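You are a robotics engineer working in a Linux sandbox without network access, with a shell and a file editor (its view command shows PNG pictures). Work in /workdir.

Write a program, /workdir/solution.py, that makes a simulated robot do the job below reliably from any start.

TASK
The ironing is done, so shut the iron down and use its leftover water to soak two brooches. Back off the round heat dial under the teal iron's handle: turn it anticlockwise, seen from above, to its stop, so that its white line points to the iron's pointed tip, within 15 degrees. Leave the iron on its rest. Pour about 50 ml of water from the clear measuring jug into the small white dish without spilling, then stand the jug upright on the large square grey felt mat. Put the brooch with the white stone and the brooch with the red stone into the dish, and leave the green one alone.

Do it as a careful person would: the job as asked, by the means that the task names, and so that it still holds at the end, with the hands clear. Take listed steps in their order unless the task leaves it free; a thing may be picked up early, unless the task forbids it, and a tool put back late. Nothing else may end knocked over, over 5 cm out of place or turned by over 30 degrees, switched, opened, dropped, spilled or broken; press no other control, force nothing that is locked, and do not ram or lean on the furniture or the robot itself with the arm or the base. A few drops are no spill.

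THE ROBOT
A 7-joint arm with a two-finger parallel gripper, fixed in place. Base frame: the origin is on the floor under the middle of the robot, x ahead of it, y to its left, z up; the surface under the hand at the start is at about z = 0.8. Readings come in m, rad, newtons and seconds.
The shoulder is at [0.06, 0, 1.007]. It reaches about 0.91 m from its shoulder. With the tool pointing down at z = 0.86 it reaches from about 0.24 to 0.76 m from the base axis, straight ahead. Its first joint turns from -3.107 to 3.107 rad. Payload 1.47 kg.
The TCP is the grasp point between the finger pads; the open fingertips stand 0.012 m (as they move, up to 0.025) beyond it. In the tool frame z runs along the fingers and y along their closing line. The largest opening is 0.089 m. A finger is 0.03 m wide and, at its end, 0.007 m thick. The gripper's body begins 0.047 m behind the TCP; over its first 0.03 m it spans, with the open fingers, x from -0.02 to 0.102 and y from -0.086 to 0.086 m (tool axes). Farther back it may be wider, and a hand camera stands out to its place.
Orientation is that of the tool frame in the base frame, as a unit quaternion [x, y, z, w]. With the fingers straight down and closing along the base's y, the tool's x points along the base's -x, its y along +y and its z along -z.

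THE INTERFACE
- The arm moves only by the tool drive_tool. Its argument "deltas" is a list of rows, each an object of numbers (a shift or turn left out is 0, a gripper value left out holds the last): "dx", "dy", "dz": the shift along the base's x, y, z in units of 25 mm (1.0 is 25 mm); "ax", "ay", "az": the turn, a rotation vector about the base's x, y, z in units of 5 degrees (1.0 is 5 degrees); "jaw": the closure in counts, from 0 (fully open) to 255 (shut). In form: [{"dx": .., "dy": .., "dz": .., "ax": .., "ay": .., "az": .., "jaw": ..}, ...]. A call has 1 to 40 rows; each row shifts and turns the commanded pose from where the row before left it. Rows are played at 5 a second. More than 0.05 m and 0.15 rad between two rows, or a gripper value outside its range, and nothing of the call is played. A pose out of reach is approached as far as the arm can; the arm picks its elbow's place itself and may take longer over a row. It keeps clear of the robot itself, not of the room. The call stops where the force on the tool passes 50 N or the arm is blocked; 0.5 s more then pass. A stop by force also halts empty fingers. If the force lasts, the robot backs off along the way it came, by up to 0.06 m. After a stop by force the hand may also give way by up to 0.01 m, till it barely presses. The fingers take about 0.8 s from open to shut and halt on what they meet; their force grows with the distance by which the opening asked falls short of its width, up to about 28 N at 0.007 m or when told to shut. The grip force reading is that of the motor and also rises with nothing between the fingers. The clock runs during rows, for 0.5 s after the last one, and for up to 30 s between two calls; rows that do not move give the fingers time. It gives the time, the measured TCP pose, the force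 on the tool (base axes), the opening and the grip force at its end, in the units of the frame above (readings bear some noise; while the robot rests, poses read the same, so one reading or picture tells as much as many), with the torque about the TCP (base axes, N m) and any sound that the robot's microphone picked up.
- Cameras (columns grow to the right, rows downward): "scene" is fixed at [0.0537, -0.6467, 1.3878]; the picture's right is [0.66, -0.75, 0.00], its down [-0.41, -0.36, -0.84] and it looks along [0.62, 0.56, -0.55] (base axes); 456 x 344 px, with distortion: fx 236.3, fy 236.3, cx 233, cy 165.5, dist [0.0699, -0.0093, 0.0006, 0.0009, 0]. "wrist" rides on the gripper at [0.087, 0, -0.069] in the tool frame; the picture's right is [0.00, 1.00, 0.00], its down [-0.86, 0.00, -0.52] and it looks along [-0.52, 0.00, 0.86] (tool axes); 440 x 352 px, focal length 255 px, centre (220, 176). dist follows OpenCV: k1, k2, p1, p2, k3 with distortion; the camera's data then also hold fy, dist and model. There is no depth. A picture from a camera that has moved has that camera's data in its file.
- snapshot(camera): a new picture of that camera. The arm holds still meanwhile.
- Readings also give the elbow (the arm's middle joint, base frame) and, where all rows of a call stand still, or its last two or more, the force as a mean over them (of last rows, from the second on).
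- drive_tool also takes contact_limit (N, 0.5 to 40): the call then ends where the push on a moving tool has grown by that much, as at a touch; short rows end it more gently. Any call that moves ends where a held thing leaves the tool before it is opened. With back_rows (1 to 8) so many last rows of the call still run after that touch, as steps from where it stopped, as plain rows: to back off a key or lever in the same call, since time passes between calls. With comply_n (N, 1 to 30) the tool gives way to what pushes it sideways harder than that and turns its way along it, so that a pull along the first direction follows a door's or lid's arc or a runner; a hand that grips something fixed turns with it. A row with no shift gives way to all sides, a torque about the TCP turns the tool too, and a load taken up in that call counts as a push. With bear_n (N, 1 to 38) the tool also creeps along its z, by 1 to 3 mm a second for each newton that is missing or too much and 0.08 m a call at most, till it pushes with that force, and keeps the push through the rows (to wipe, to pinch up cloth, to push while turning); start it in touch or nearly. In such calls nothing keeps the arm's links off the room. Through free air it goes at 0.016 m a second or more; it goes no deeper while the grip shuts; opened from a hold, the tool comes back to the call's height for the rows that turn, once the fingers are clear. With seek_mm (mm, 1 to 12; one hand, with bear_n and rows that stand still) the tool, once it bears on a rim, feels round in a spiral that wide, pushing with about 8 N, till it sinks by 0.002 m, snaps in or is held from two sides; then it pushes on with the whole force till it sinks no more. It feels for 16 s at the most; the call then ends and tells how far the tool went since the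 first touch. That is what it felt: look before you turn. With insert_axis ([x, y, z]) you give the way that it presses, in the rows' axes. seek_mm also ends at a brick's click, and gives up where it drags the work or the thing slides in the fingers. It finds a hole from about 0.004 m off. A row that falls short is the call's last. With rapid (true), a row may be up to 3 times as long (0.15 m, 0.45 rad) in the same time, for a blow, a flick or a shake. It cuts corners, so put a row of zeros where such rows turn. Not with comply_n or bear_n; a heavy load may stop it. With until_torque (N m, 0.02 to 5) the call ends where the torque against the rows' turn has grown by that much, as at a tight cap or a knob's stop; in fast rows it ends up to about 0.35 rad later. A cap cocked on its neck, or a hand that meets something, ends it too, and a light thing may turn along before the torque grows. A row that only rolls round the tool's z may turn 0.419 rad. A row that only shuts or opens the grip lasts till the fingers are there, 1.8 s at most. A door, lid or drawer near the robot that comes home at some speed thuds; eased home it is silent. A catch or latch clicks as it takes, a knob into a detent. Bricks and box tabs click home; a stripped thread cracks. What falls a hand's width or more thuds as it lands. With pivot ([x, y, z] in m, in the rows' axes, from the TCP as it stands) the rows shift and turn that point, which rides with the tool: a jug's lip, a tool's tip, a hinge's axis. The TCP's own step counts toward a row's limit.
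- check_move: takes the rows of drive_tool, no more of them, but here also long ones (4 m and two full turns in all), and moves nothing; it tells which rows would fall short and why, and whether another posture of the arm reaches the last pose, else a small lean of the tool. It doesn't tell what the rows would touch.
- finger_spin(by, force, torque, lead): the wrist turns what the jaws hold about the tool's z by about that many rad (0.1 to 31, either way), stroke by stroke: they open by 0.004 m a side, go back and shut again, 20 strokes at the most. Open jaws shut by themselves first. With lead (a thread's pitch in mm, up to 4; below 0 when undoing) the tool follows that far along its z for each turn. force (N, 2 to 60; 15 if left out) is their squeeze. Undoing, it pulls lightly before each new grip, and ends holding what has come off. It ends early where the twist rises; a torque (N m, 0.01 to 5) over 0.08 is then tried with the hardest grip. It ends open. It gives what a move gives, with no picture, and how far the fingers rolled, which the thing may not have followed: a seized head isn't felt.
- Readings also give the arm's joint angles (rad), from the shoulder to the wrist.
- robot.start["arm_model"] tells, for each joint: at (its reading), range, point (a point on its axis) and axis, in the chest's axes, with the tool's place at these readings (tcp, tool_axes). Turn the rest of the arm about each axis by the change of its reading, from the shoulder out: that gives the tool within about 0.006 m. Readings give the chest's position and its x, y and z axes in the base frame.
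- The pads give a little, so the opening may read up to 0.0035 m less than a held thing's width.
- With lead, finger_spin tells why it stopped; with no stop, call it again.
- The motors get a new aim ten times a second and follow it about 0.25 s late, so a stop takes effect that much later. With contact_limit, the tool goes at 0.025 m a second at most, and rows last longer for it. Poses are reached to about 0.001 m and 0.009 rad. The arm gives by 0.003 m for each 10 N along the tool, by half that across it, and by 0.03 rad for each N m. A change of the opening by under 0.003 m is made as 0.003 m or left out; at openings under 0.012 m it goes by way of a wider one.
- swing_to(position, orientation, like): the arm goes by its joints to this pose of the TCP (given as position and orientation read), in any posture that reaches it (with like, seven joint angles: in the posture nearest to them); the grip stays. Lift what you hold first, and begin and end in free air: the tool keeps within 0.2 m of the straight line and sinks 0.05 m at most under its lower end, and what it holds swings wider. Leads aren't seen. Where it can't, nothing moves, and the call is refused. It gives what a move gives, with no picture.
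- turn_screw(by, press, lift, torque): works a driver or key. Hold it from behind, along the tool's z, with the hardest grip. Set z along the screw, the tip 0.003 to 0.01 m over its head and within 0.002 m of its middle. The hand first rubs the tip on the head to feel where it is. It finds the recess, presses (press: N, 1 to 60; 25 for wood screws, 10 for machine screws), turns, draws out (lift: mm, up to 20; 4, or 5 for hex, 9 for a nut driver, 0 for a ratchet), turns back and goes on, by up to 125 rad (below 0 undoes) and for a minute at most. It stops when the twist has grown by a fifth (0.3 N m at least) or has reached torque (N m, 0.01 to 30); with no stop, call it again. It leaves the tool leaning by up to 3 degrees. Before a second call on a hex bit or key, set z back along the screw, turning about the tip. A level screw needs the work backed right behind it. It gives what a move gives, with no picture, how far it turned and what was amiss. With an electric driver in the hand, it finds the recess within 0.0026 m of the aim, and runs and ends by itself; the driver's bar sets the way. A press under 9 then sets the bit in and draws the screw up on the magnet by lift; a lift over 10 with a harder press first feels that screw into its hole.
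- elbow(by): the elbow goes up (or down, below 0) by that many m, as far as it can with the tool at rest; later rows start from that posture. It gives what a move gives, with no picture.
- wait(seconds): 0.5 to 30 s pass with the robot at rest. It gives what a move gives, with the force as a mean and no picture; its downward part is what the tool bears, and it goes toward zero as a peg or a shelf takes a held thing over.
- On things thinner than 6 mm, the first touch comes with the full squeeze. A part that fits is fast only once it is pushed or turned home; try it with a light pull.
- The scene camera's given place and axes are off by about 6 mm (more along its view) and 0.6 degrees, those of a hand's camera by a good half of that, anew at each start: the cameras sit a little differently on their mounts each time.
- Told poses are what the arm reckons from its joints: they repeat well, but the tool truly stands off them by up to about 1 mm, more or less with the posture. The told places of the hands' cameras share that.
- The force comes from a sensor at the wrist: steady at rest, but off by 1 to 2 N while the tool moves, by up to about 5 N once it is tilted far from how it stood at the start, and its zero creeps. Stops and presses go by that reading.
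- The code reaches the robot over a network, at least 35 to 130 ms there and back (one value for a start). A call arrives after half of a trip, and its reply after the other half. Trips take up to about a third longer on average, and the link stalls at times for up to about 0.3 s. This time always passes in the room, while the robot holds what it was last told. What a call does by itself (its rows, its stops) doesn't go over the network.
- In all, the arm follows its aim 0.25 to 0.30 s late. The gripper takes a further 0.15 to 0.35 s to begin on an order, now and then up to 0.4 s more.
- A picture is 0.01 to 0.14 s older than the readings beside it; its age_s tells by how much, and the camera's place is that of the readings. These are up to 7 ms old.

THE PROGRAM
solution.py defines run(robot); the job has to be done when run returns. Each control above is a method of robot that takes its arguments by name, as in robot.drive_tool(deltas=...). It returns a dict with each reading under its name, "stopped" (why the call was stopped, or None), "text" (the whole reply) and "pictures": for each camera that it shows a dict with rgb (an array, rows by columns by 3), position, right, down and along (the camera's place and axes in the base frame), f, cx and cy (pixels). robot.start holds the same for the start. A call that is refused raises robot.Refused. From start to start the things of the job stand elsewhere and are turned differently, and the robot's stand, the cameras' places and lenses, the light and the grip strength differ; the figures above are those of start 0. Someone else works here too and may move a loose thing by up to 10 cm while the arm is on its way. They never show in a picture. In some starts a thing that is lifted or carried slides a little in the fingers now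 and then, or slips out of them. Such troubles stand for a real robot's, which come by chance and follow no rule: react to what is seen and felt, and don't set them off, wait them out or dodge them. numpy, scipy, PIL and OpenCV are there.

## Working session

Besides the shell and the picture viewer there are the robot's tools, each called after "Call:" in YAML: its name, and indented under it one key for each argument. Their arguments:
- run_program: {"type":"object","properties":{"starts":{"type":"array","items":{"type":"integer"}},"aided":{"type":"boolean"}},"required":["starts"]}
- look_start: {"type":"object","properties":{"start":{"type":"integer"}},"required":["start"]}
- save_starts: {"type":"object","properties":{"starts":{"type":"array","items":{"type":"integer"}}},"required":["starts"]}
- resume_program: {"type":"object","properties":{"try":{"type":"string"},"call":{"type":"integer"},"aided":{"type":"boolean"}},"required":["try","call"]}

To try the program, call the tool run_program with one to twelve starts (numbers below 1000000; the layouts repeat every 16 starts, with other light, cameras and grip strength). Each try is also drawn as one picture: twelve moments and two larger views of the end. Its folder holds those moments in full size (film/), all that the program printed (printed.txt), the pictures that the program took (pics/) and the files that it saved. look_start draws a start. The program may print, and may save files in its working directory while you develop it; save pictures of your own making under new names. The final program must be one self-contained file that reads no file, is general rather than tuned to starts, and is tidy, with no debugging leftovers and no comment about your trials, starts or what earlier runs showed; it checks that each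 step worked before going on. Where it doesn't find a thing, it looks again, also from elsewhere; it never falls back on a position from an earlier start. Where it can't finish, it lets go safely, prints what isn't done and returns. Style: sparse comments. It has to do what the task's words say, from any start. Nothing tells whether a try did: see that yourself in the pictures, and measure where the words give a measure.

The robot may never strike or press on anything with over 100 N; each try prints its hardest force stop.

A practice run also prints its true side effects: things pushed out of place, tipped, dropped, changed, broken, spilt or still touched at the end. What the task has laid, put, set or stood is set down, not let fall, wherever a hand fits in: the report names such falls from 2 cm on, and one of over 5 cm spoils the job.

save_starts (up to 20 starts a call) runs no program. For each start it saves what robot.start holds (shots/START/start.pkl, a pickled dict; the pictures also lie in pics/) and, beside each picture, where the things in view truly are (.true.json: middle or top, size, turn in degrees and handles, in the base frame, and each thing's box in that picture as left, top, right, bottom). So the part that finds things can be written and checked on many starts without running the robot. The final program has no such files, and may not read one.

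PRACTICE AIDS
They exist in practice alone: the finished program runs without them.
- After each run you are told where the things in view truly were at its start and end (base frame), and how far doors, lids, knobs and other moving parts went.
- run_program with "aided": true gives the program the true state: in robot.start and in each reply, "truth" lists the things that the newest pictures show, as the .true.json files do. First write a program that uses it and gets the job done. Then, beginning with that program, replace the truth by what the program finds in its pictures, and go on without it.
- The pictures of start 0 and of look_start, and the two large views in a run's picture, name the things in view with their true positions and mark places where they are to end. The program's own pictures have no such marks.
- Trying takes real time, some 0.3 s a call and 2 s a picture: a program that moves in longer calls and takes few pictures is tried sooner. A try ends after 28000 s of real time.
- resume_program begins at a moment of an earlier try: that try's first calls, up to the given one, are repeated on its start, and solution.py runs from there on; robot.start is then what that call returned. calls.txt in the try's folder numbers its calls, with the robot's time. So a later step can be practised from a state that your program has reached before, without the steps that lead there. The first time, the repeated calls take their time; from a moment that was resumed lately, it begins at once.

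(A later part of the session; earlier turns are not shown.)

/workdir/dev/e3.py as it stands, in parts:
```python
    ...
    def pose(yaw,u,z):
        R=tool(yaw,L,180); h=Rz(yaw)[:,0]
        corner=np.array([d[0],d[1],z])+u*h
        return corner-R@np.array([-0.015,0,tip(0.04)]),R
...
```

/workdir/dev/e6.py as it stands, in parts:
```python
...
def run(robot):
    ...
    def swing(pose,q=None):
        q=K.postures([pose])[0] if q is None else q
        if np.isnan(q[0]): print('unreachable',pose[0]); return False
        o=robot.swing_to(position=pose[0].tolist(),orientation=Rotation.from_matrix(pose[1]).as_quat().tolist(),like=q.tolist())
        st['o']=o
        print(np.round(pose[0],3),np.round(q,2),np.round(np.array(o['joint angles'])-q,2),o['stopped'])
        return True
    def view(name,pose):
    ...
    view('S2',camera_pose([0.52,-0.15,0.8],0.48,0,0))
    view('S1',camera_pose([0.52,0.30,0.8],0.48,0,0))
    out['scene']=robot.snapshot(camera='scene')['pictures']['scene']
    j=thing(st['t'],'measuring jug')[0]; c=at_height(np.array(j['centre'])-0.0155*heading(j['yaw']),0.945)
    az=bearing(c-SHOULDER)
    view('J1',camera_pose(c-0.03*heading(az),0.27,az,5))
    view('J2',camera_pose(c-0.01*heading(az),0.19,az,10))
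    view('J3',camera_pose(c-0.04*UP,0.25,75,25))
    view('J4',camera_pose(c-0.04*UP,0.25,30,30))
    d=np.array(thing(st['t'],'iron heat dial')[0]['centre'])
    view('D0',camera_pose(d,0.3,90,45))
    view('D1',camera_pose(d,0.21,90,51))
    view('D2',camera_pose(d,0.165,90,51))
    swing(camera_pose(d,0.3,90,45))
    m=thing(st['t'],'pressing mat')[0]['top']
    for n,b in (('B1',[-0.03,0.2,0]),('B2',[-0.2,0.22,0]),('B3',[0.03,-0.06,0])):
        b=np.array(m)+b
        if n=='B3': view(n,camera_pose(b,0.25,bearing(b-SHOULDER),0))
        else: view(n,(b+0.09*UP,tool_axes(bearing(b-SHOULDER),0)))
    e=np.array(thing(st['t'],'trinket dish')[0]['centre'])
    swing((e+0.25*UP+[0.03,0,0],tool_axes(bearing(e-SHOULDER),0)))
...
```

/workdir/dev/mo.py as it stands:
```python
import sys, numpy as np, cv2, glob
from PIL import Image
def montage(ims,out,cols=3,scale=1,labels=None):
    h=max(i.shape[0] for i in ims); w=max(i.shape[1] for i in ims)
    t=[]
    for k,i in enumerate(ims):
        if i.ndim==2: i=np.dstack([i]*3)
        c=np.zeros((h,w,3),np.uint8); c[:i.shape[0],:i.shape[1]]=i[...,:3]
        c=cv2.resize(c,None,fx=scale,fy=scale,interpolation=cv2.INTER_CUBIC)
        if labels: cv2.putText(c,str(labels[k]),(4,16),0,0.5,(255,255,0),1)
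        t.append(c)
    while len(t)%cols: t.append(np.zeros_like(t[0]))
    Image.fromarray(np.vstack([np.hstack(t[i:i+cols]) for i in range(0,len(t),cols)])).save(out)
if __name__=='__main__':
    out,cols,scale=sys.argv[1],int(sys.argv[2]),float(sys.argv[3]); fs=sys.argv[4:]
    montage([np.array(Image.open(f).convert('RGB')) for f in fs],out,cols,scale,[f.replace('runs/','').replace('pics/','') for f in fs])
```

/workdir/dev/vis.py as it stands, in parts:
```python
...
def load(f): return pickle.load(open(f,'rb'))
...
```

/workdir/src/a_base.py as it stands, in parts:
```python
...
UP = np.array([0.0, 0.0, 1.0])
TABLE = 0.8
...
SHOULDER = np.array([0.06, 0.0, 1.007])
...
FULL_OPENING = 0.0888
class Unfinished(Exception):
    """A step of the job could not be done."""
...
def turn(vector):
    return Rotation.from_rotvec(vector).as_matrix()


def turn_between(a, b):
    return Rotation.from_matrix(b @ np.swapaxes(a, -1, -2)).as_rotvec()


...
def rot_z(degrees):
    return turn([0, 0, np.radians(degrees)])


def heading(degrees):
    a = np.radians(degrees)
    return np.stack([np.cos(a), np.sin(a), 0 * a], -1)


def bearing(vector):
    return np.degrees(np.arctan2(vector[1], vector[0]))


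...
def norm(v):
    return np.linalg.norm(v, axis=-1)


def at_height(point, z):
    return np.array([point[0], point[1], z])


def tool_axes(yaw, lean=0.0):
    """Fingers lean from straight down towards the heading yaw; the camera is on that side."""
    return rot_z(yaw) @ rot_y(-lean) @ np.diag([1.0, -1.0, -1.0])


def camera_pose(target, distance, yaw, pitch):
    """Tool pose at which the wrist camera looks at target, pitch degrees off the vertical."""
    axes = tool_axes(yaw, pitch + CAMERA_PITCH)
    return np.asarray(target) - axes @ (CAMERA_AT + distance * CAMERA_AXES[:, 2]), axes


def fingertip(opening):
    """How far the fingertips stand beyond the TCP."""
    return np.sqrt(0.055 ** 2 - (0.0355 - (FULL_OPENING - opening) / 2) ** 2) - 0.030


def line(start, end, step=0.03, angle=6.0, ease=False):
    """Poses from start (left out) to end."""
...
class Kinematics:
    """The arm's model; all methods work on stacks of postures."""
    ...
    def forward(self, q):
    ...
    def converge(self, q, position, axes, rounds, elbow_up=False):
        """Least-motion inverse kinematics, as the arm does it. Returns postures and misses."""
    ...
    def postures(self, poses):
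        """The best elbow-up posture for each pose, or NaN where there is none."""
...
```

```bash
cd /workdir && python3 - <<'E'
s=open('dev/e6.py').read()
s=s.replace("camera_pose(d,0.165,90,51)","camera_pose(d,0.185,90,51)").replace("camera_pose(c-0.04*UP,0.25,30,30)","camera_pose(c-0.04*UP,0.27,45,40)")
s=s.replace("        print(np.round(pose[0],3),np.round(q,2),np.round(np.array(o['joint angles'])-q,2),o['stopped'])\n","        if o['stopped'] or np.abs(np.array(o['joint angles'])-q).max()>0.1: print(np.round(pose[0],3),np.round(q,2),np.round(np.array(o['joint angles'])-q,2),o['stopped'])\n")
open('dev/e6.py','w').write(s)
E
cat src/a_base.py dev/e6.py > solution.py
```

```text
(no output)
```

Call:
run_program:
  starts: [1,7]
  aided: true

```text
start 1: the program ran to its end; ended at 40 s after 32 calls; force stops 3, the hardest at 72 N; side effects: iron was pushed out of place; picture: runs/008_start1/film.png
truly, at the start (base frame, m): iron heat dial middle [0.665, 0.29, 0.885], turned to 170.0 degrees (shut 0.0, open 270.0); measuring jug middle [0.589, 0.497, 0.872], turned -30.0 degrees; trinket dish middle [0.262, 0.321, 0.812], turned 173.0 degrees; pressing mat top [0.717, -0.097, 0.811], turned -90.0 degrees; hijab brooch middle [0.687, 0.103, 0.817], turned -90.0 degrees; hijab brooch middle [0.517, 0.123, 0.817], turned -90.0 degrees
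truly, at the end (base frame, m): iron heat dial middle [0.7, 0.228, 0.885], turned to 170.2 degrees (shut 0.0, open 270.0); measuring jug middle [0.589, 0.497, 0.872], turned -30.0 degrees; trinket dish middle [0.262, 0.321, 0.812], turned 173.0 degrees; pressing mat top [0.717, -0.097, 0.811], turned -90.0 degrees; hijab brooch middle [0.687, 0.103, 0.817], turned -90.0 degrees; hijab brooch middle [0.517, 0.123, 0.817], turned -90.0 degrees; iron rest middle [0.65, 0.29, 0.803], turned -90.0 degrees; iron middle [0.686, 0.223, 0.881], turned 18.0 degrees
truly, parts that move: iron heat dial turns from 0 (shut) to 270 (open) degrees: 170 at the start, 170 to 170.2 on the way, 170.2 at the end; left table drawer slides from 0 (shut) to 300 (open) mm: 0 at the start, 0 to 0 on the way, 0 at the end; water spray trigger turns from 0 (shut) to 20 (open) degrees: -0 at the start, -0 to -0 on the way, -0 at the end
[0.536 0.149 1.083] [ 0.3   0.07  0.    1.62  0.    1.45 -1.96] [ 0.11  0.   -0.12 -0.01  0.01  0.01 -0.  ] None
[0.551 0.411 1.021] [ 0.58  0.19 -0.    1.94  1.32  0.61 -1.73] [-0.09 -0.    0.1   0.   -0.02 -0.01  0.  ] None
[0.479 0.408 1.007] [ 0.76  0.18 -0.    2.5  -0.04 -0.77  0.02] [-0.09  0.    0.1   0.    0.02 -0.01 -0.03] None
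[0.665 0.124 0.996] [-0.19  0.65 -0.    1.47  1.26  1.6  -2.15] [ 0.67 -0.47 -0.01  0.81 -1.09 -1.8   1.83] the force on the tool passed its limit at 50 N (the readings are from after the stop); the commanded pose is now the measured one
[0.665 0.183 0.922] [-0.1   0.79 -0.    1.51  1.4   1.55 -2.31] [ 0.44 -0.56  0.05  0.55 -0.94 -1.35  1.5 ] the force on the tool passed its limit at 72 N (the readings are from after the stop); the commanded pose is now the measured one
[0.665 0.203 0.906] [-0.06  0.81 -0.    1.52  1.43  1.52 -2.33] [ 0.28 -0.53  0.13  0.46 -0.86 -1.11  1.34] the force on the tool passed its limit at 50 N (the readings are from after the stop); the commanded pose is now the measured one

start 7: the program ran to its end; ended at 38 s after 32 calls; force stops 0; side effects: none; picture: runs/008_start7/film.png
truly, at the start (base frame, m): iron heat dial middle [0.665, 0.24, 0.885], turned to 170.0 degrees (shut 0.0, open 270.0); measuring jug middle [0.458, 0.443, 0.872], turned -141.0 degrees; trinket dish middle [0.257, 0.109, 0.812], turned -173.0 degrees; pressing mat top [0.717, -0.126, 0.811], turned -90.0 degrees; hijab brooch middle [0.687, 0.074, 0.817], turned -90.0 degrees; hijab brooch middle [0.517, 0.094, 0.817], turned -90.0 degrees
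truly, at the end (base frame, m): iron heat dial middle [0.665, 0.24, 0.885], turned to 170.0 degrees (shut 0.0, open 270.0); measuring jug middle [0.458, 0.443, 0.872], turned -141.0 degrees; trinket dish middle [0.257, 0.109, 0.812], turned -173.0 degrees; pressing mat top [0.717, -0.126, 0.811], turned -90.0 degrees; hijab brooch middle [0.687, 0.074, 0.817], turned -90.0 degrees; hijab brooch middle [0.517, 0.094, 0.817], turned -90.0 degrees; iron rest middle [0.65, 0.24, 0.803], turned -90.0 degrees; iron middle [0.65, 0.24, 0.882], turned 0.0 degrees
truly, parts that move: iron heat dial turns from 0 (shut) to 270 (open) degrees: 170 at the start, 170 to 170 on the way, 170 at the end; water spray trigger turns from 0 (shut) to 20 (open) degrees: -0 at the start, -0 to -0 on the way, -0 at the end
```

```bash
cd /workdir && cat > dev/mv.py <<'E'
import sys,pickle; sys.path.insert(0,'dev')
from mo import montage
v=pickle.load(open(sys.argv[1]+'/views.pkl','rb'))
ks=[k for k in v if k not in('scene','start')]
montage([v[k]['pic']['rgb'] for k in ks],'out/a.png',4,1,ks)
E
python3 dev/mv.py runs/008_start7; ls runs/007_start0 runs/006_start0; python3 dev/mo.py out/b.png 4 1 $(ls runs/006_start0/pics/*wrist.png | head -16)
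```

```text
runs/006_start0:
calls.txt
film
film.png
j_01.pkl
j_02.pkl
j_03.pkl
j_04.pkl
j_05.pkl
j_06.pkl
j_07.pkl
j_08.pkl
j_09.pkl
j_10.pkl
j_11.pkl
j_12.pkl
j_13.pkl
j_14.pkl
j_15.pkl
pics
printed.txt
solution.py

runs/007_start0:
calls.txt
film
film.png
j_01.pkl
j_02.pkl
j_03.pkl
j_04.pkl
j_05.pkl
j_06.pkl
j_07.pkl
j_08.pkl
j_09.pkl
j_10.pkl
j_11.pkl
j_12.pkl
j_13.pkl
pics
printed.txt
solution.py
```

View /workdir/out/a.png

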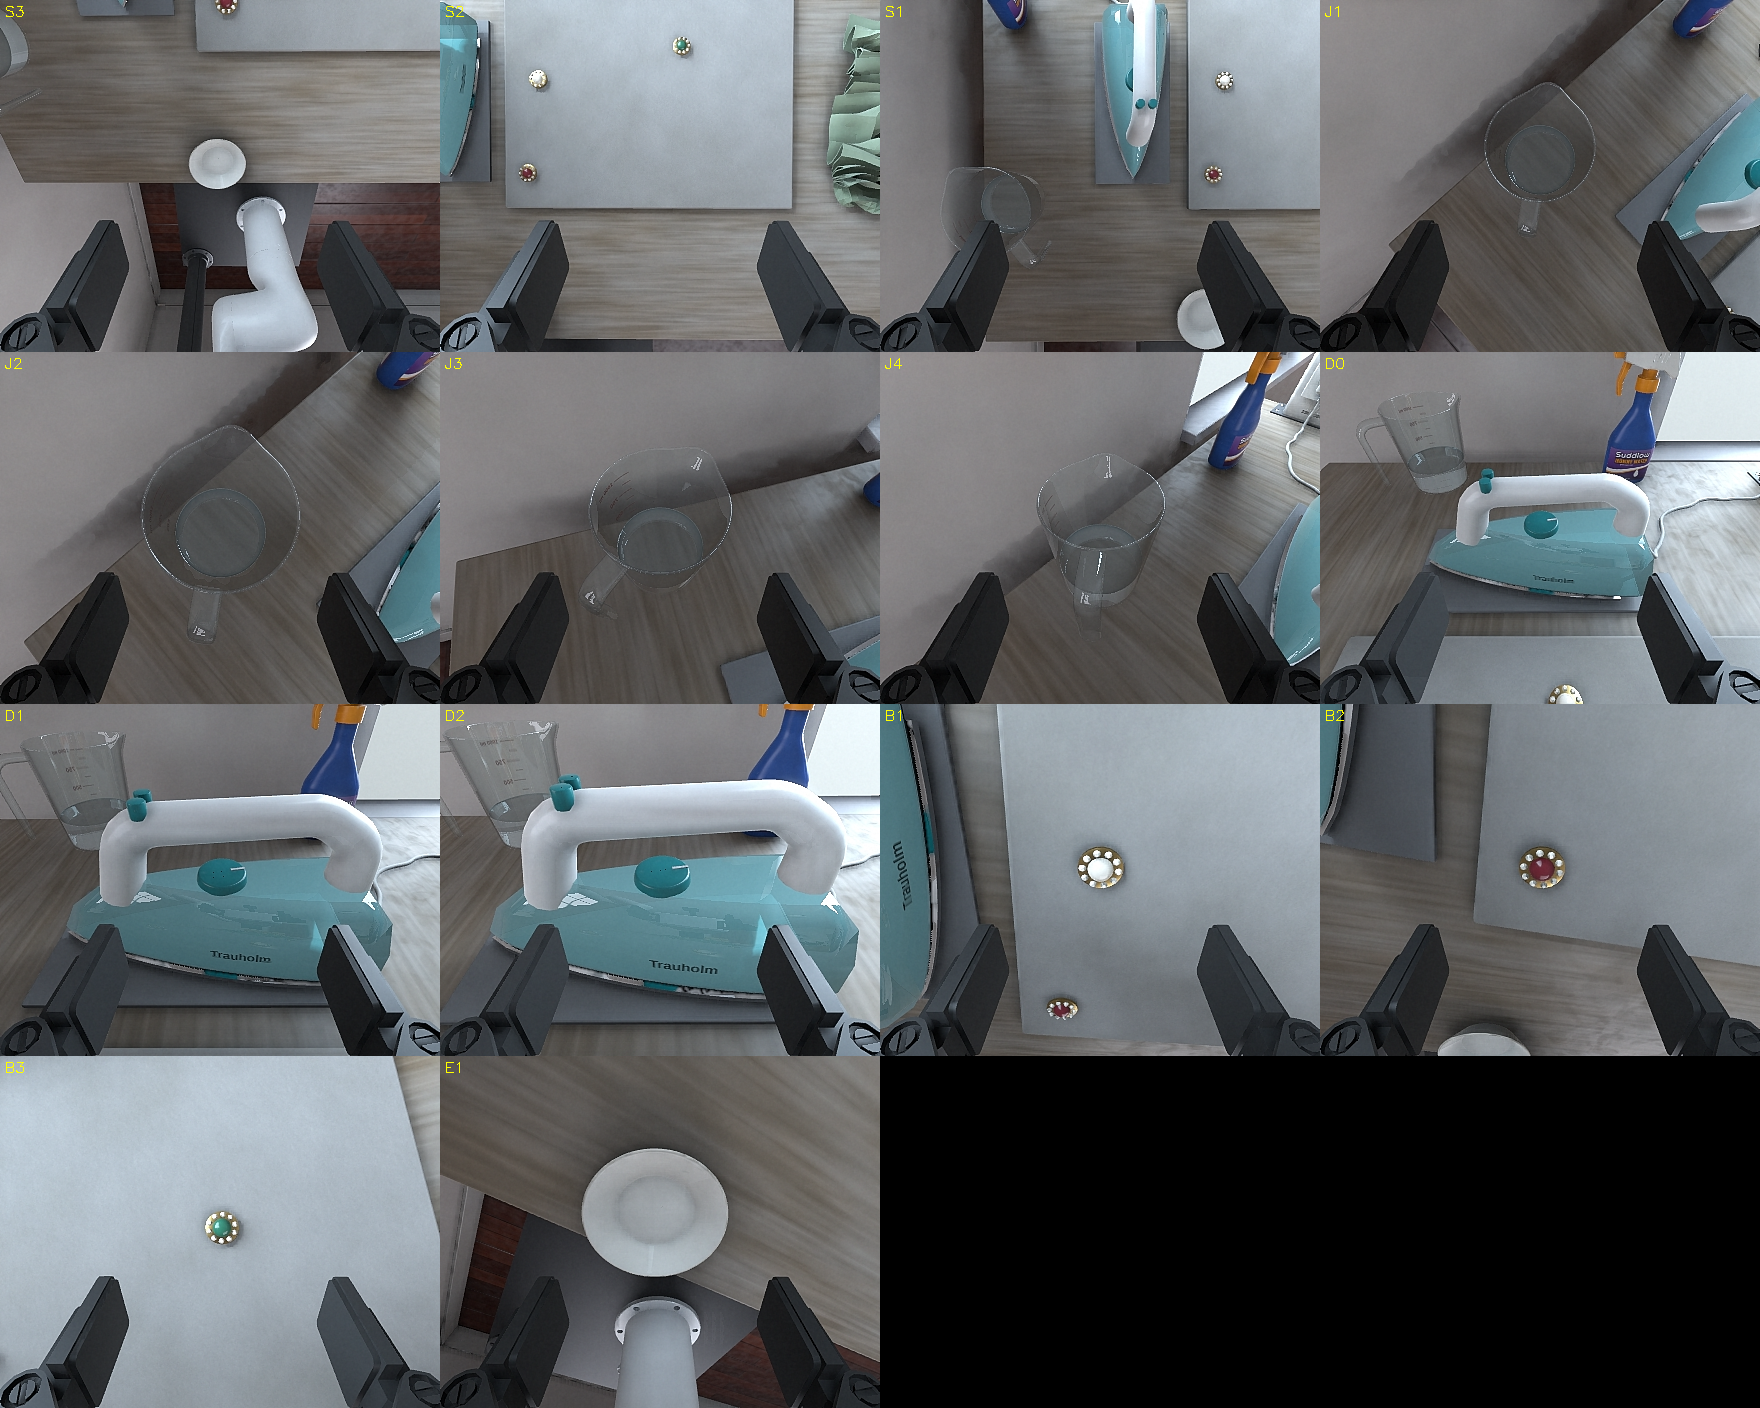

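View /workdir/out/b.png

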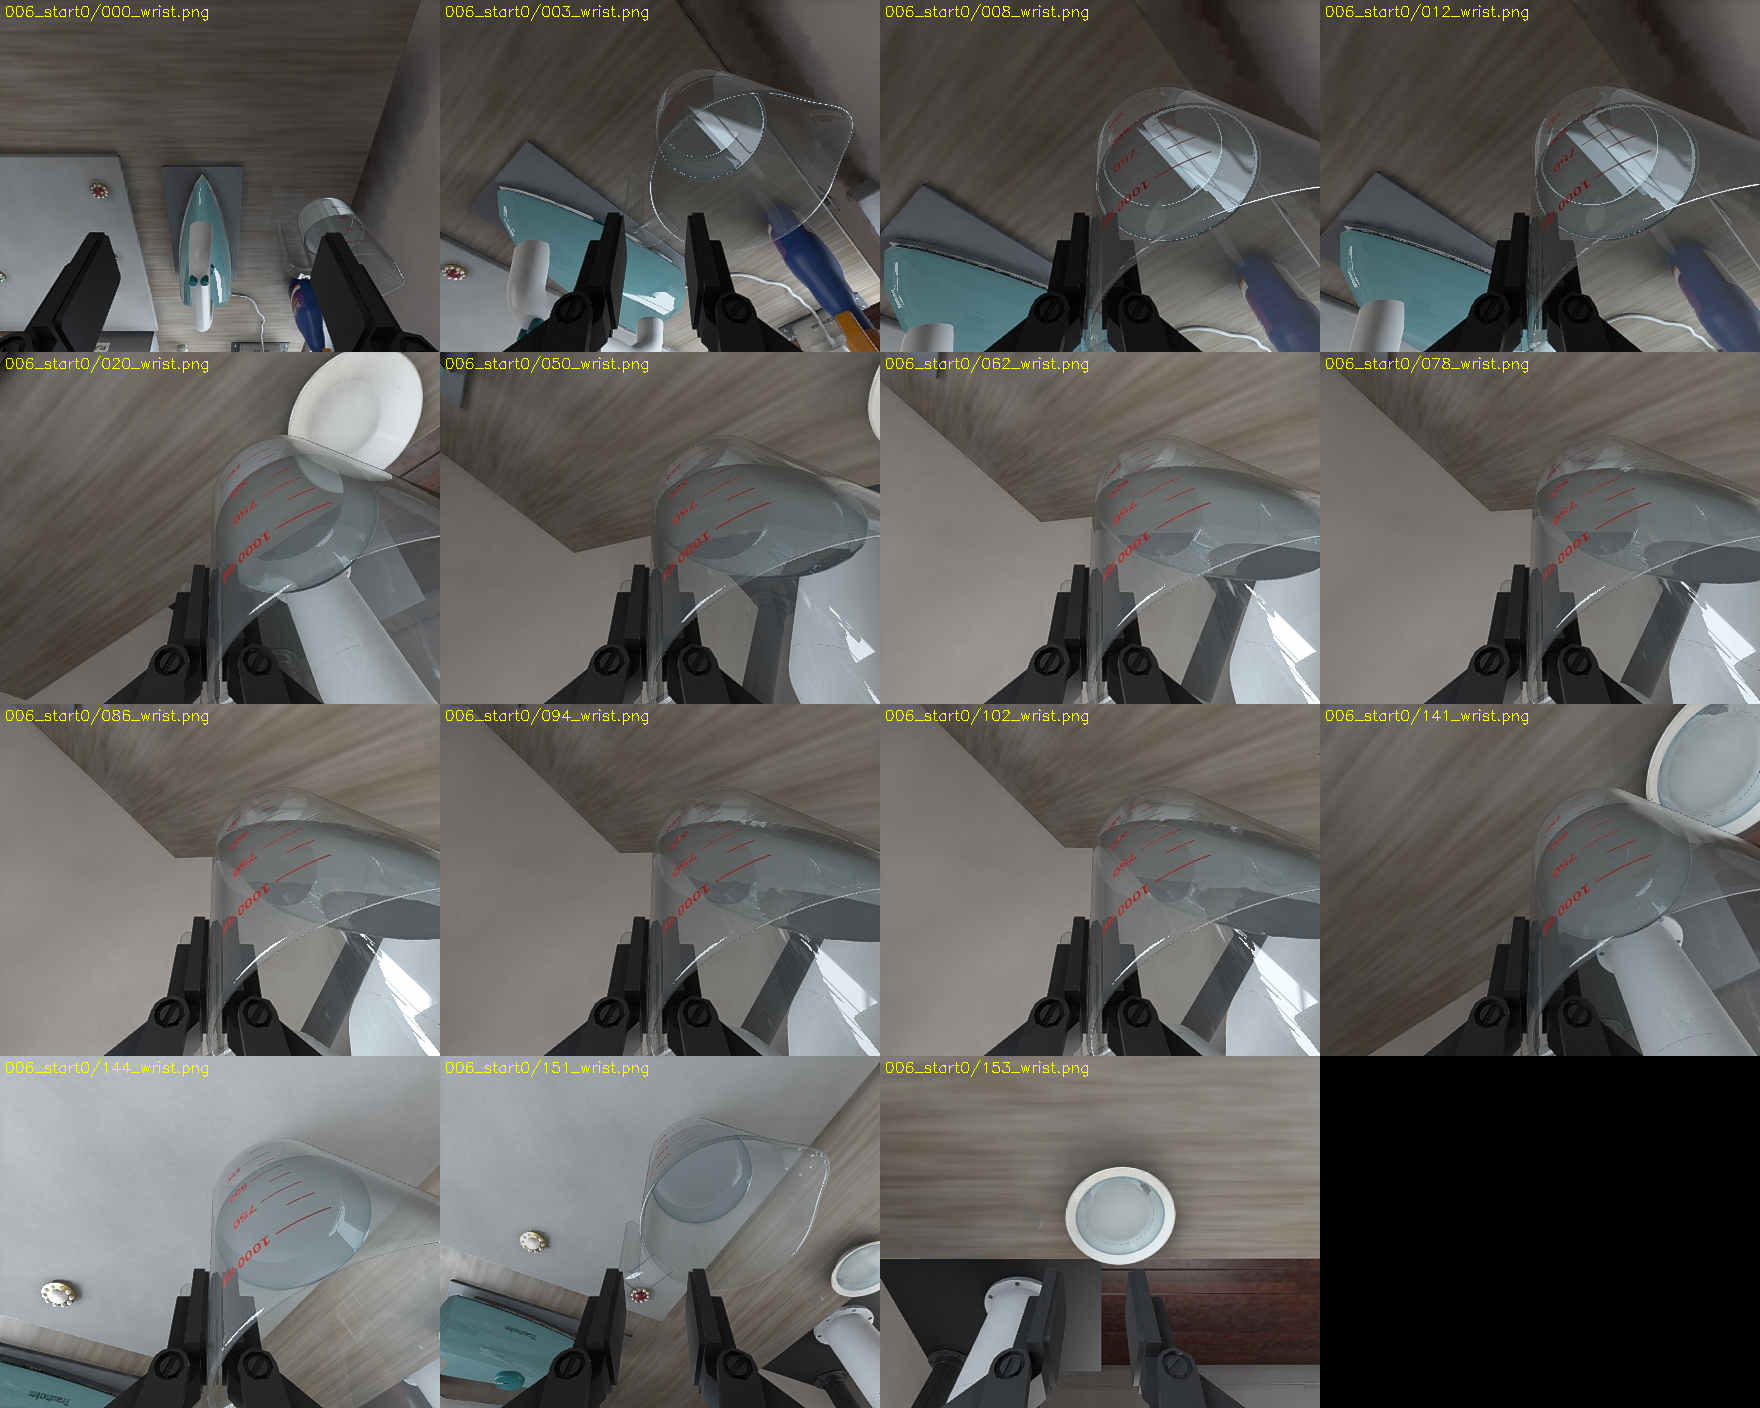

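```bash
cd /workdir && python3 - <<'E'
import json,glob,collections
S=collections.defaultdict(set)
for s in range(16):
    for c in('wrist','scene'):
        for t in json.load(open(f'shots/{s}/pics/000_{c}.true.json'))['things']:
            S[t['name']].add(str(t.get('size'))+str(t.get('foot_top_z')))
print(dict(S))
import pickle,numpy as np
for s in range(16):
    st=pickle.load(open(f'shots/{s}/start.pkl','rb')); w=st['pictures']['wrist']
    print(s,st['position'],st['joint angles'],w['f'],w['cx'],w['cy'],w['rgb'].shape,w.get('dist'),st['chest position'])
E
cat runs/007_start0/printed.txt | head -60; tail -5 runs/007_start0/calls.txt
```

```text
{'iron heat dial': {'NoneNone'}, 'measuring jug': {'[0.173, 0.12, 0.145][0.8, 0.945]'}, 'trinket dish': {'[0.11, 0.11, 0.024][0.8, 0.824]'}, 'pressing mat': {'[0.52, 0.52]None', '[0.53, 0.53, 0.012][0.8, 0.812]'}, 'hijab brooch': {'[0.032, 0.03, 0.01][0.812, 0.822]'}, 'iron': {'[0.28, 0.115, 0.151][0.806, 0.957]'}, 'iron rest': {'[0.14, 0.3, 0.006][0.8, 0.806]'}, 'left table drawer': {'NoneNone'}}
0 [0.3778, 0.2675, 1.1157] [0.749, -0.201, -0.042, 1.829, -0.009, 1.513, -2.433] 255.4 220.0 176.0 (352, 440, 3) None [-0.0002, -0.0002, 1.0071]
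1 [0.2487, 0.461, 1.0832] [1.18, 0.07, 0.003, 1.625, 0.0, 1.447, -1.958] 255.4 220.0 176.0 (352, 440, 3) None [0.0, 0.0001, 1.0069]
2 [0.3871, -0.06, 1.0683] [1.127, -0.923, -0.812, 2.164, -0.621, 1.689, -2.663] 255.4 220.0 176.0 (352, 440, 3) None [-0.0001, 0.0001, 1.007]
3 [0.3663, 0.138, 1.1077] [1.201, -0.579, -0.543, 2.072, -0.286, 1.58, -2.41] 255.4 220.0 176.0 (352, 440, 3) None [-0.0, -0.0, 1.007]
4 [0.4007, -0.2205, 1.1553] [-0.737, -0.206, 0.138, 1.714, 0.028, 1.63, 2.543] 255.4 220.0 176.0 (352, 440, 3) None [0.0002, -0.0001, 1.007]
5 [0.3182, 0.4276, 1.1213] [1.002, 0.096, 0.028, 1.484, -0.003, 1.562, -2.112] 255.4 220.0 176.0 (352, 440, 3) None [0.0, 0.0002, 1.0069]
6 [0.1794, 0.3327, 1.1443] [1.216, -0.386, 0.007, 1.911, 0.003, 1.614, -1.918] 255.4 220.0 176.0 (352, 440, 3) None [0.0001, -0.0001, 1.0073]
7 [0.392, -0.0033, 1.1196] [1.41, -0.927, -0.777, 1.998, -0.62, 1.843, -2.456] 255.4 220.0 176.0 (352, 440, 3) None [-0.0001, 0.0001, 1.007]
8 [0.4935, -0.1949, 1.1258] [-0.323, 0.012, -0.101, 1.571, 0.002, 1.559, 2.719] 255.4 220.0 176.0 (352, 440, 3) None [0.0001, 0.0, 1.007]
9 [0.3704, 0.1267, 1.0808] [1.208, -0.618, -0.585, 2.159, -0.326, 1.522, -2.412] 255.4 220.0 176.0 (352, 440, 3) None [0.0, -0.0, 1.007]
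10 [0.3912, -0.0192, 1.123] [1.388, -0.937, -0.777, 1.983, -0.632, 1.866, -2.489] 255.4 220.0 176.0 (352, 440, 3) None [-0.0001, 0.0, 1.007]
11 [0.417, 0.0512, 1.1427] [1.44, -0.684, -0.815, 1.864, -0.489, 1.763, -2.492] 255.4 220.0 176.0 (352, 440, 3) None [-0.0, 0.0001, 1.0069]
12 [0.3607, 0.1524, 1.1338] [1.1, -0.513, -0.438, 1.984, -0.209, 1.627, -2.443] 255.4 220.0 176.0 (352, 440, 3) None [-0.0, -0.0001, 1.007]
13 [0.3794, -0.22, 1.1374] [-0.679, -0.279, 0.061, 1.84, 0.016, 1.581, 2.52] 255.4 220.0 176.0 (352, 440, 3) None [0.0001, 0.0, 1.007]
14 [0.3726, 0.2263, 1.1147] [0.871, -0.307, -0.199, 1.923, -0.059, 1.52, -2.457] 255.4 220.0 176.0 (352, 440, 3) None [0.0001, -0.0001, 1.0069]
15 [0.3456, 0.358, 1.1585] [0.89, -0.021, 0.007, 1.511, 0.0, 1.651, -2.241] 255.4 220.0 176.0 (352, 440, 3) None [0.0003, -0.0003, 1.0069]
 swing [ 0.69  0.74  0.    0.86  0.01  1.49 -1.7 ] [0.723, 0.742, -0.061, 0.862, 0.049, 1.491, -1.717] 1.9 [-0.0003  0.0001 -0.0002] None
w0 [0.56 0.04 0.19]
shut {'time': 14.7, 'position': [0.5753, 0.4283, 0.9213], 'orientation': [0.367, 0.93, 0.025, 0.01], 'wrist_force': [1.4, -1.1, 0.4], 'mean force': [1.17, -0.37, 0.3], 'torque': [0.08, -0.04, -0.13], 'grip_width': 0.0056, 'grip_force': 28.1, 'stopped': None} []
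w1 [ 0.31  0.27 -5.33]
[ 0.27 -0.02 -5.2 ]
th 54 53.848532997372374 57.2 None
[{'name': 'measuring jug', 'centre': [0.27, -0.014, 0.916], 'size': [0.173, 0.12, 0.145], 'yaw': 93.0, 'tilt': 55, 'foot_top_z': [0.801, 1.03], 'handles': [[0.268, 0.027, 0.986]]}]
[ 0.23  0.01 -4.99]
th 55 54.74622235282319 81.1 None
[{'name': 'measuring jug', 'centre': [0.27, -0.013, 0.916], 'size': [0.173, 0.12, 0.145], 'yaw': 93.0, 'tilt': 56, 'foot_top_z': [0.802, 1.03], 'handles': [[0.268, 0.026, 0.987]]}]
[ 0.44 -0.1  -4.97]
th 56 55.858940369743486 104.8 None
[{'name': 'measuring jug', 'centre': [0.271, -0.014, 0.915], 'size': [0.173, 0.12, 0.145], 'yaw': 93.0, 'tilt': 57, 'foot_top_z': [0.801, 1.029], 'handles': [[0.268, 0.024, 0.986]]}]
[ 0.47 -0.36 -4.69]
th 57 56.866886797135955 128.5 None
[{'name': 'measuring jug', 'centre': [0.271, -0.014, 0.915], 'size': [0.173, 0.12, 0.145], 'yaw': 94.0, 'tilt': 58, 'foot_top_z': [0.801, 1.029], 'handles': [[0.268, 0.022, 0.987]]}]
[ 0.62 -0.3  -4.49]
[ 0.37 -0.18 -4.33]
STOP stopped in row 15: the force on the tool changed by as much as was asked; the commanded pose now lies on the row's line, as far along as the tool got
 {'time': 153.7, 'position': [0.6303, -0.1201, 0.9353], 'orientation': [0.865, -0.501, -0.015, 0.022], 'wrist_force': [0.2, 0.0, -3.6], 'torque': [0.12, -0.07, -0.02], 'grip_width': 0.0056, 'grip_force': 27.6, 'stopped': "stopped in row 15: the force on the tool changed by as much as was asked; the commanded pose now lies on the row's line, as far along as the tool got"} [('stopped in row 15', "the force on the tool changed by as much as was asked; the commanded pose now lies on the row's line, as far along as the tool got")]
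[ 0.23 -0.26 -4.31]
 {'time': 156.7, 'position': [0.63, -0.1196, 0.9356], 'orientation': [0.865, -0.501, -0.013, 0.021], 'wrist_force': [0.4, -0.2, 0.1], 'mean force': [0.47, -0.04, -1.02], 'torque': [0.03, 0.05, 0.0], 'grip_width': 0.0301, 'grip_force': 0.0, 'stopped': None} []
 swing [-0.39 -0.76 -0.    2.44 -0.    1.47 -0.39] [-0.398, -0.764, 0.003, 2.438, 0.0, 1.468, -0.396] 162.7 [-0.0004  0.     -0.0002] None
59 160.3 s drive_tool
60 160.3 s snapshot
61 162.7 s swing_to
62 164.9 s drive_tool
63 165.0 s snapshot
```

```bash
cd /workdir && ls runs/008_start1/film runs/007_start0/film; python3 - <<'E'
import sys; sys.path.insert(0,'dev')
from mo import montage
from PIL import Image; import numpy as np,glob
fs=sorted(glob.glob('runs/007_start0/pics/*scene.png'))
ims=[np.array(Image.open(f).convert('RGB'))[:260,:300] for f in fs[:2]]
for s in (1,4,7,2):
    ims.append(np.array(Image.open(f'shots/{s}/pics/000_scene.png').convert('RGB'))[:260,(100 if s!=2 else 0):][:,:300])
montage(ims,'out/a.png',3,2)
E
```

```text
runs/007_start0/film:
00_0s.png
01_17s.png
02_39s.png
03_53s.png
04_63s.png
05_77s.png
06_95s.png
07_105s.png
08_119s.png
09_129s.png
10_155s.png
11_165s.png

runs/008_start1/film:
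00_0s.png
01_7s.png
02_7s.png
03_11s.png
04_17s.png
05_17s.png
06_23s.png
07_23s.png
08_31s.png
09_38s.png
10_38s.png
11_40s.png
```

View /workdir/out/a.png

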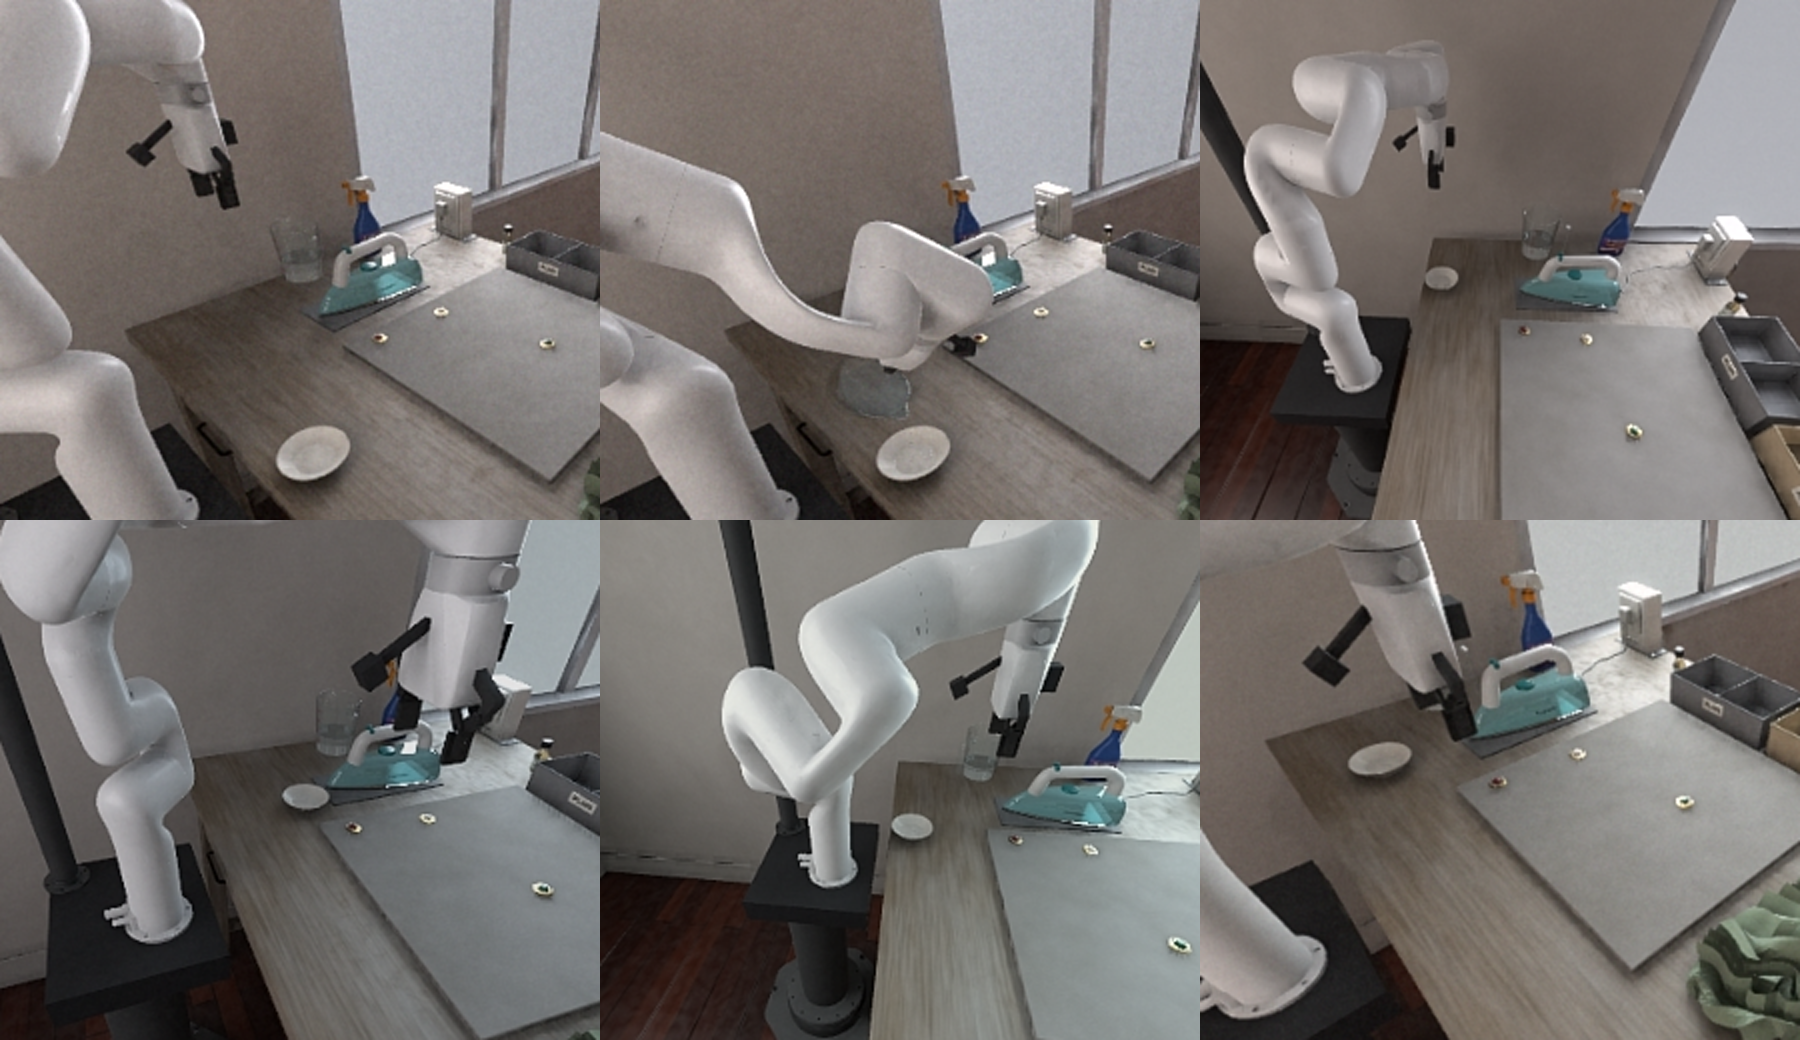

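```bash
cd /workdir && cat > src/b_arm.py <<'E'


# ---------------------------------------------------------------- the room and the arm

def box(centre, half, yaw=0.0):
    axes = rot_z(yaw)

    def distance(points):
        over = np.abs((points - centre) @ axes) - half
        return norm(np.maximum(over, 0)) + np.minimum(over.max(-1), 0)
    return distance


def post(centre, radius, top):
    def distance(points):
        over = np.stack([norm(points[..., :2] - centre[:2]) - radius, points[..., 2] - top], -1)
        return norm(np.maximum(over, 0)) + np.minimum(over.max(-1), 0)
    return distance


def side_wall(y):
    return lambda points: y - points[..., 1]


def hand_balls(opening):
    """Balls (x, y, z, radius) that cover the hand, in the tool frame."""
    y, tip = opening / 2, fingertip(opening)
    pairs = [(0.008, y + 0.002, tip - 0.007, 0.007), (-0.008, y + 0.002, tip - 0.007, 0.007),
             (0, y + 0.006, tip - 0.03, 0.016), (0, 0.03 + 0.7 * y, -0.055, 0.022), (0, 0.025, -0.095, 0.036)]
    single = [(0, 0, -0.14, 0.05), (0, 0, -0.19, 0.048), (0, 0, -0.25, 0.052), (-0.04, 0, -0.11, 0.025),
              (0.092, 0, -0.078, 0.024), (0.06, 0, -0.115, 0.016)]
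    return np.array(pairs + [(x, -y, z, r) for x, y, z, r in pairs] + single)


class Arm:
    """Moves the robot, keeps track of the commanded pose and knows what is in the way."""

    def __init__(self, robot):
        self.robot, self.model = robot, Kinematics(robot.start)
        self.read(robot.start)
        self.aim = self.pose
        self.mount = np.zeros(6)
        self.room = {"table": lambda points: points[..., 2] - TABLE,
                     "column": post(SHOULDER, 0.085, SHOULDER[2] + 0.1)}

    def read(self, reply):
        self.reply = reply
        self.pose = np.array(reply["position"]), Rotation.from_quat(reply["orientation"]).as_matrix()
        self.joints = np.array(reply["joint angles"])
        self.opening = reply["grip_width"]
        return reply

    def gap(self, points, radii, ignore=()):
        return np.min([(distance(points) - radii).min(-1)
                       for name, distance in self.room.items() if name not in ignore], 0)

    def clearance(self, q, opening=None, ignore=()):
        """For each posture, the least gap between the arm and the room."""
        tcp, tool, joints, _ = self.model.forward(q)
        hand = hand_balls(self.opening if opening is None else opening)
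        share = np.linspace(0.25, 1, 5)[:, None]
        points = np.hstack([tcp[:, None] + hand[:, :3] @ np.swapaxes(tool, 1, 2),
                            joints[:, 3:4] * (1 - share) + joints[:, 5:6] * share])
        return self.gap(points, np.r_[hand[:, 3], [0.06] * len(share)], ignore)

    def rows(self, poses, jaw=None):
        rows = []
        for a, b in zip([self.aim] + poses, poses):
            step = np.r_[(b[0] - a[0]) / 0.025, np.degrees(turn_between(a[1], b[1])) / 5]
            rows.append(dict(zip(("dx", "dy", "dz", "ax", "ay", "az"), step.tolist())))
            if jaw is not None:
                rows[-1]["jaw"] = jaw
        return rows

    def follow(self, poses, jaw=None, **options):
        """Drive through the poses. Returns why the arm stopped early, or None."""
        size = int(np.ceil(len(poses) / np.ceil(len(poses) / 40)))
        for i in range(0, len(poses), size):
            part = poses[i:i + size]
            reply = self.read(self.robot.drive_tool(deltas=self.rows(part, jaw), **options))
            if reply["stopped"]:
                self.aim = self.pose
                return reply["stopped"]
            self.aim = part[-1]
            if norm(self.pose[0] - self.aim[0]) > 0.015:
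                raise Unfinished("the arm could not follow its path")
        return None

    def move(self, pose, step=0.02, angle=5.0, jaw=None):
        stopped = self.follow(line(self.aim, pose, step, angle, ease=True), jaw)
        if stopped:
            raise Unfinished(f"the arm was stopped: {stopped}")

    def feel(self, pose, step=0.001, limit=4.0):
        """Creep towards the pose. Returns whether something was touched on the way."""
        return self.follow(line(self.aim, pose, step, 2.0), contact_limit=limit) is not None

    def grip(self, opening):
        jaw = int(round(255 * (1 - np.clip(opening / FULL_OPENING, 0, 1))))
        self.follow([self.aim] * 2, jaw)
        return self.opening

    def weigh(self, seconds=1.0):
        return -self.read(self.robot.wait(seconds=seconds))["mean force"][2]

    def route(self, goal):
        """Postures to swing through on a clear way to the goal posture, or None."""
        ends = np.array([self.joints, goal])
        needed = min(0.025, self.clearance(ends).min() - 0.004)
        tcp, tool = self.model.forward(ends)[:2]
        raised = ends
        for share in (0.3, 0.6, 1.0):
            inwards = (SHOULDER - tcp) * [0.15, 0.15, 0]
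            raised = self.model.converge(raised, tcp + share * (inwards + 0.15 * UP), tool, 6)[0]
        middle = np.array([0.2, -0.3, 0, 1.9, 0, 1.4, 0])
        first, last = (np.r_[middle[:6], q[6]] for q in ends)
        for vias in ([], [raised[0]], [raised[1]], list(raised), [first], [last], [first, last],
                     [raised[0], first, last, raised[1]]):
            stops = [ends[0]] + vias + [goal]
            path = np.vstack([np.linspace(a, b, 25) for a, b in zip(stops, stops[1:])])
            if self.clearance(path).min() >= needed:
                return stops[1:]
        return None

    def travel(self, pose, posture=None):
        """Swing the empty hand to the pose. Returns False, unmoved, where there is no clear way."""
        goal = self.model.postures([pose])[0] if posture is None else posture
        if np.isnan(goal[0]) or self.clearance(goal[None])[0] < 0.005:
            return False
        stops = self.route(goal)
        for q in stops or []:
            tcp, tool = self.model.forward(q[None])[:2]
            self.read(self.robot.swing_to(position=tcp[0].tolist(), like=q.tolist(),
                                          orientation=Rotation.from_matrix(tool[0]).as_quat().tolist()))
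            self.aim = self.pose if self.reply["stopped"] else (tcp[0], tool[0])
            if self.reply["stopped"]:
                raise Unfinished(f"the arm was stopped: {self.reply['stopped']}")
        return stops is not None

    def look(self):
        return Picture(self.robot.snapshot(camera="wrist")["pictures"]["wrist"], self.mount)
E
cat > src/c_picture.py <<'E'


# ---------------------------------------------------------------- pictures

class Picture:
    """A wrist picture; mount corrects the camera's told place (shift and turn in its own axes)."""

    def __init__(self, data, mount):
        self.data = data
        self.rgb = np.asarray(data["rgb"], np.float32)
        told = np.stack([data["right"], data["down"], data["along"]], 1)
        self.position = np.asarray(data["position"]) + told @ mount[:3]
        self.axes = told @ turn(mount[3:])
        self.f, self.centre = data["f"], np.array([data["cx"], data["cy"]]) - 0.5
E
cat > dev/e7.py <<'E'
import pickle
def thing(o,name): return [x for x in o['truth'] if x['name']==name]
def run(robot):
    arm=Arm(robot); out={}; st={}
    arm.room['wall']=side_wall(0.52); arm.room['things']=box([0.7,0.2,0.8],[0.32,0.5,0.2])
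    def view(name,pose):
        if not arm.travel(pose): print('no way',name,pose[0],arm.model.postures([pose])); return
        o=robot.snapshot(camera='wrist')
        out[name]=dict(pic=o['pictures']['wrist'],o={k:v for k,v in arm.reply.items() if k not in('pictures',)},truth=o['truth'])
        for t in o['truth']: st[t['name']]={**st.get(t['name'],{}),**t}
    view('S3',(np.array([0.43,0.1,1.18]),tool_axes(0,5)))
    view('S2',camera_pose([0.56,-0.12,0.8],0.48,0,0))
    view('S1',camera_pose([0.52,0.30,0.8],0.48,0,0))
    out['scene']=robot.snapshot(camera='scene')['pictures']['scene']
    j=st['measuring jug']; c=at_height(np.array(j['centre'])-0.0155*heading(j['yaw']),0.945)
    d=np.array(st['iron heat dial']['centre'])
    del arm.room['things']
    arm.room['iron']=box(at_height(d-[0.015,0,0],0.8),[0.15,0.07,0.085]); arm.room['handle']=box(at_height(d+[0.01,0,0],0.8),[0.1,0.02,0.16]); arm.room['jug']=post(c,0.1,0.945); arm.room['wall']=side_wall(max(c[1]+0.07,d[1]+0.28))
    az=bearing(c-SHOULDER)
    view('J1',camera_pose(c-[0,0.02,0],0.27,90,0))
    view('J2',camera_pose(c-[0,0.01,0],0.2,90,5))
    view('J3',camera_pose(c-0.05*UP,0.29,90,30))
    view('J4',camera_pose(c-0.05*UP,0.28,az-20,10))
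    view('D0',camera_pose(d,0.3,90,45))
    view('D1',camera_pose(d,0.21,90,51))
    view('D2',camera_pose(d,0.185,75,48))
    m=st['pressing mat']['top']
    for n,b in (('B1',[-0.03,0.2,0]),('B2',[-0.2,0.22,0]),('B3',[0.03,-0.06,0])):
        b=np.array(m)+b
        if n=='B3': view(n,camera_pose(b,0.25,bearing(b-SHOULDER),0))
        else: view(n,(b+0.09*UP,tool_axes(bearing(b-SHOULDER),0)))
    e=np.array(st['trinket dish']['centre'])
    view('E1',(e+0.11*UP+[0.01,0,0],tool_axes(bearing(e-SHOULDER),0)))
    out['start']=robot.start; out['truth']=st
    pickle.dump(out,open('views.pkl','wb'))
E
cat src/a_base.py src/b_arm.py src/c_picture.py dev/e7.py > solution.py
cat > dev/fake.py <<'E'
# dry run of solution.py's travel logic without the simulator
import pickle,json,sys,time
exec(open('solution.py').read())
class Fake:
    def __init__(s,n):
        s.start=pickle.load(open(f'shots/{n}/start.pkl','rb')); s.n=0
        s.T=sum([json.load(open(f'shots/{n}/pics/000_{c}.true.json'))['things'] for c in('wrist','scene')],[])
    def swing_to(s,position,orientation,like):
        s.n+=1
        return {'position':position,'orientation':orientation,'joint angles':like,'grip_width':0.0888,'stopped':None}
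    def snapshot(s,camera): return {'pictures':s.start['pictures'],'truth':s.T}
import os
for n in range(16):
    f=Fake(n); t=time.time(); run(f); print(n,f.n,round(time.time()-t,2))
os.remove('views.pkl')
E
python3 dev/fake.py
```

```text
0 17 0.16
1 16 0.16
2 16 0.18
3 17 0.16
4 17 0.16
5 18 0.16
6 18 0.16
7 16 0.16
8 16 0.16
no way J1 [0.67082272 0.42475894 1.11098251] [[nan nan nan nan nan nan nan]]
9 15 0.16
10 16 0.16
11 17 0.16
12 16 0.17
13 17 0.16
14 18 0.16
15 17 0.16
```

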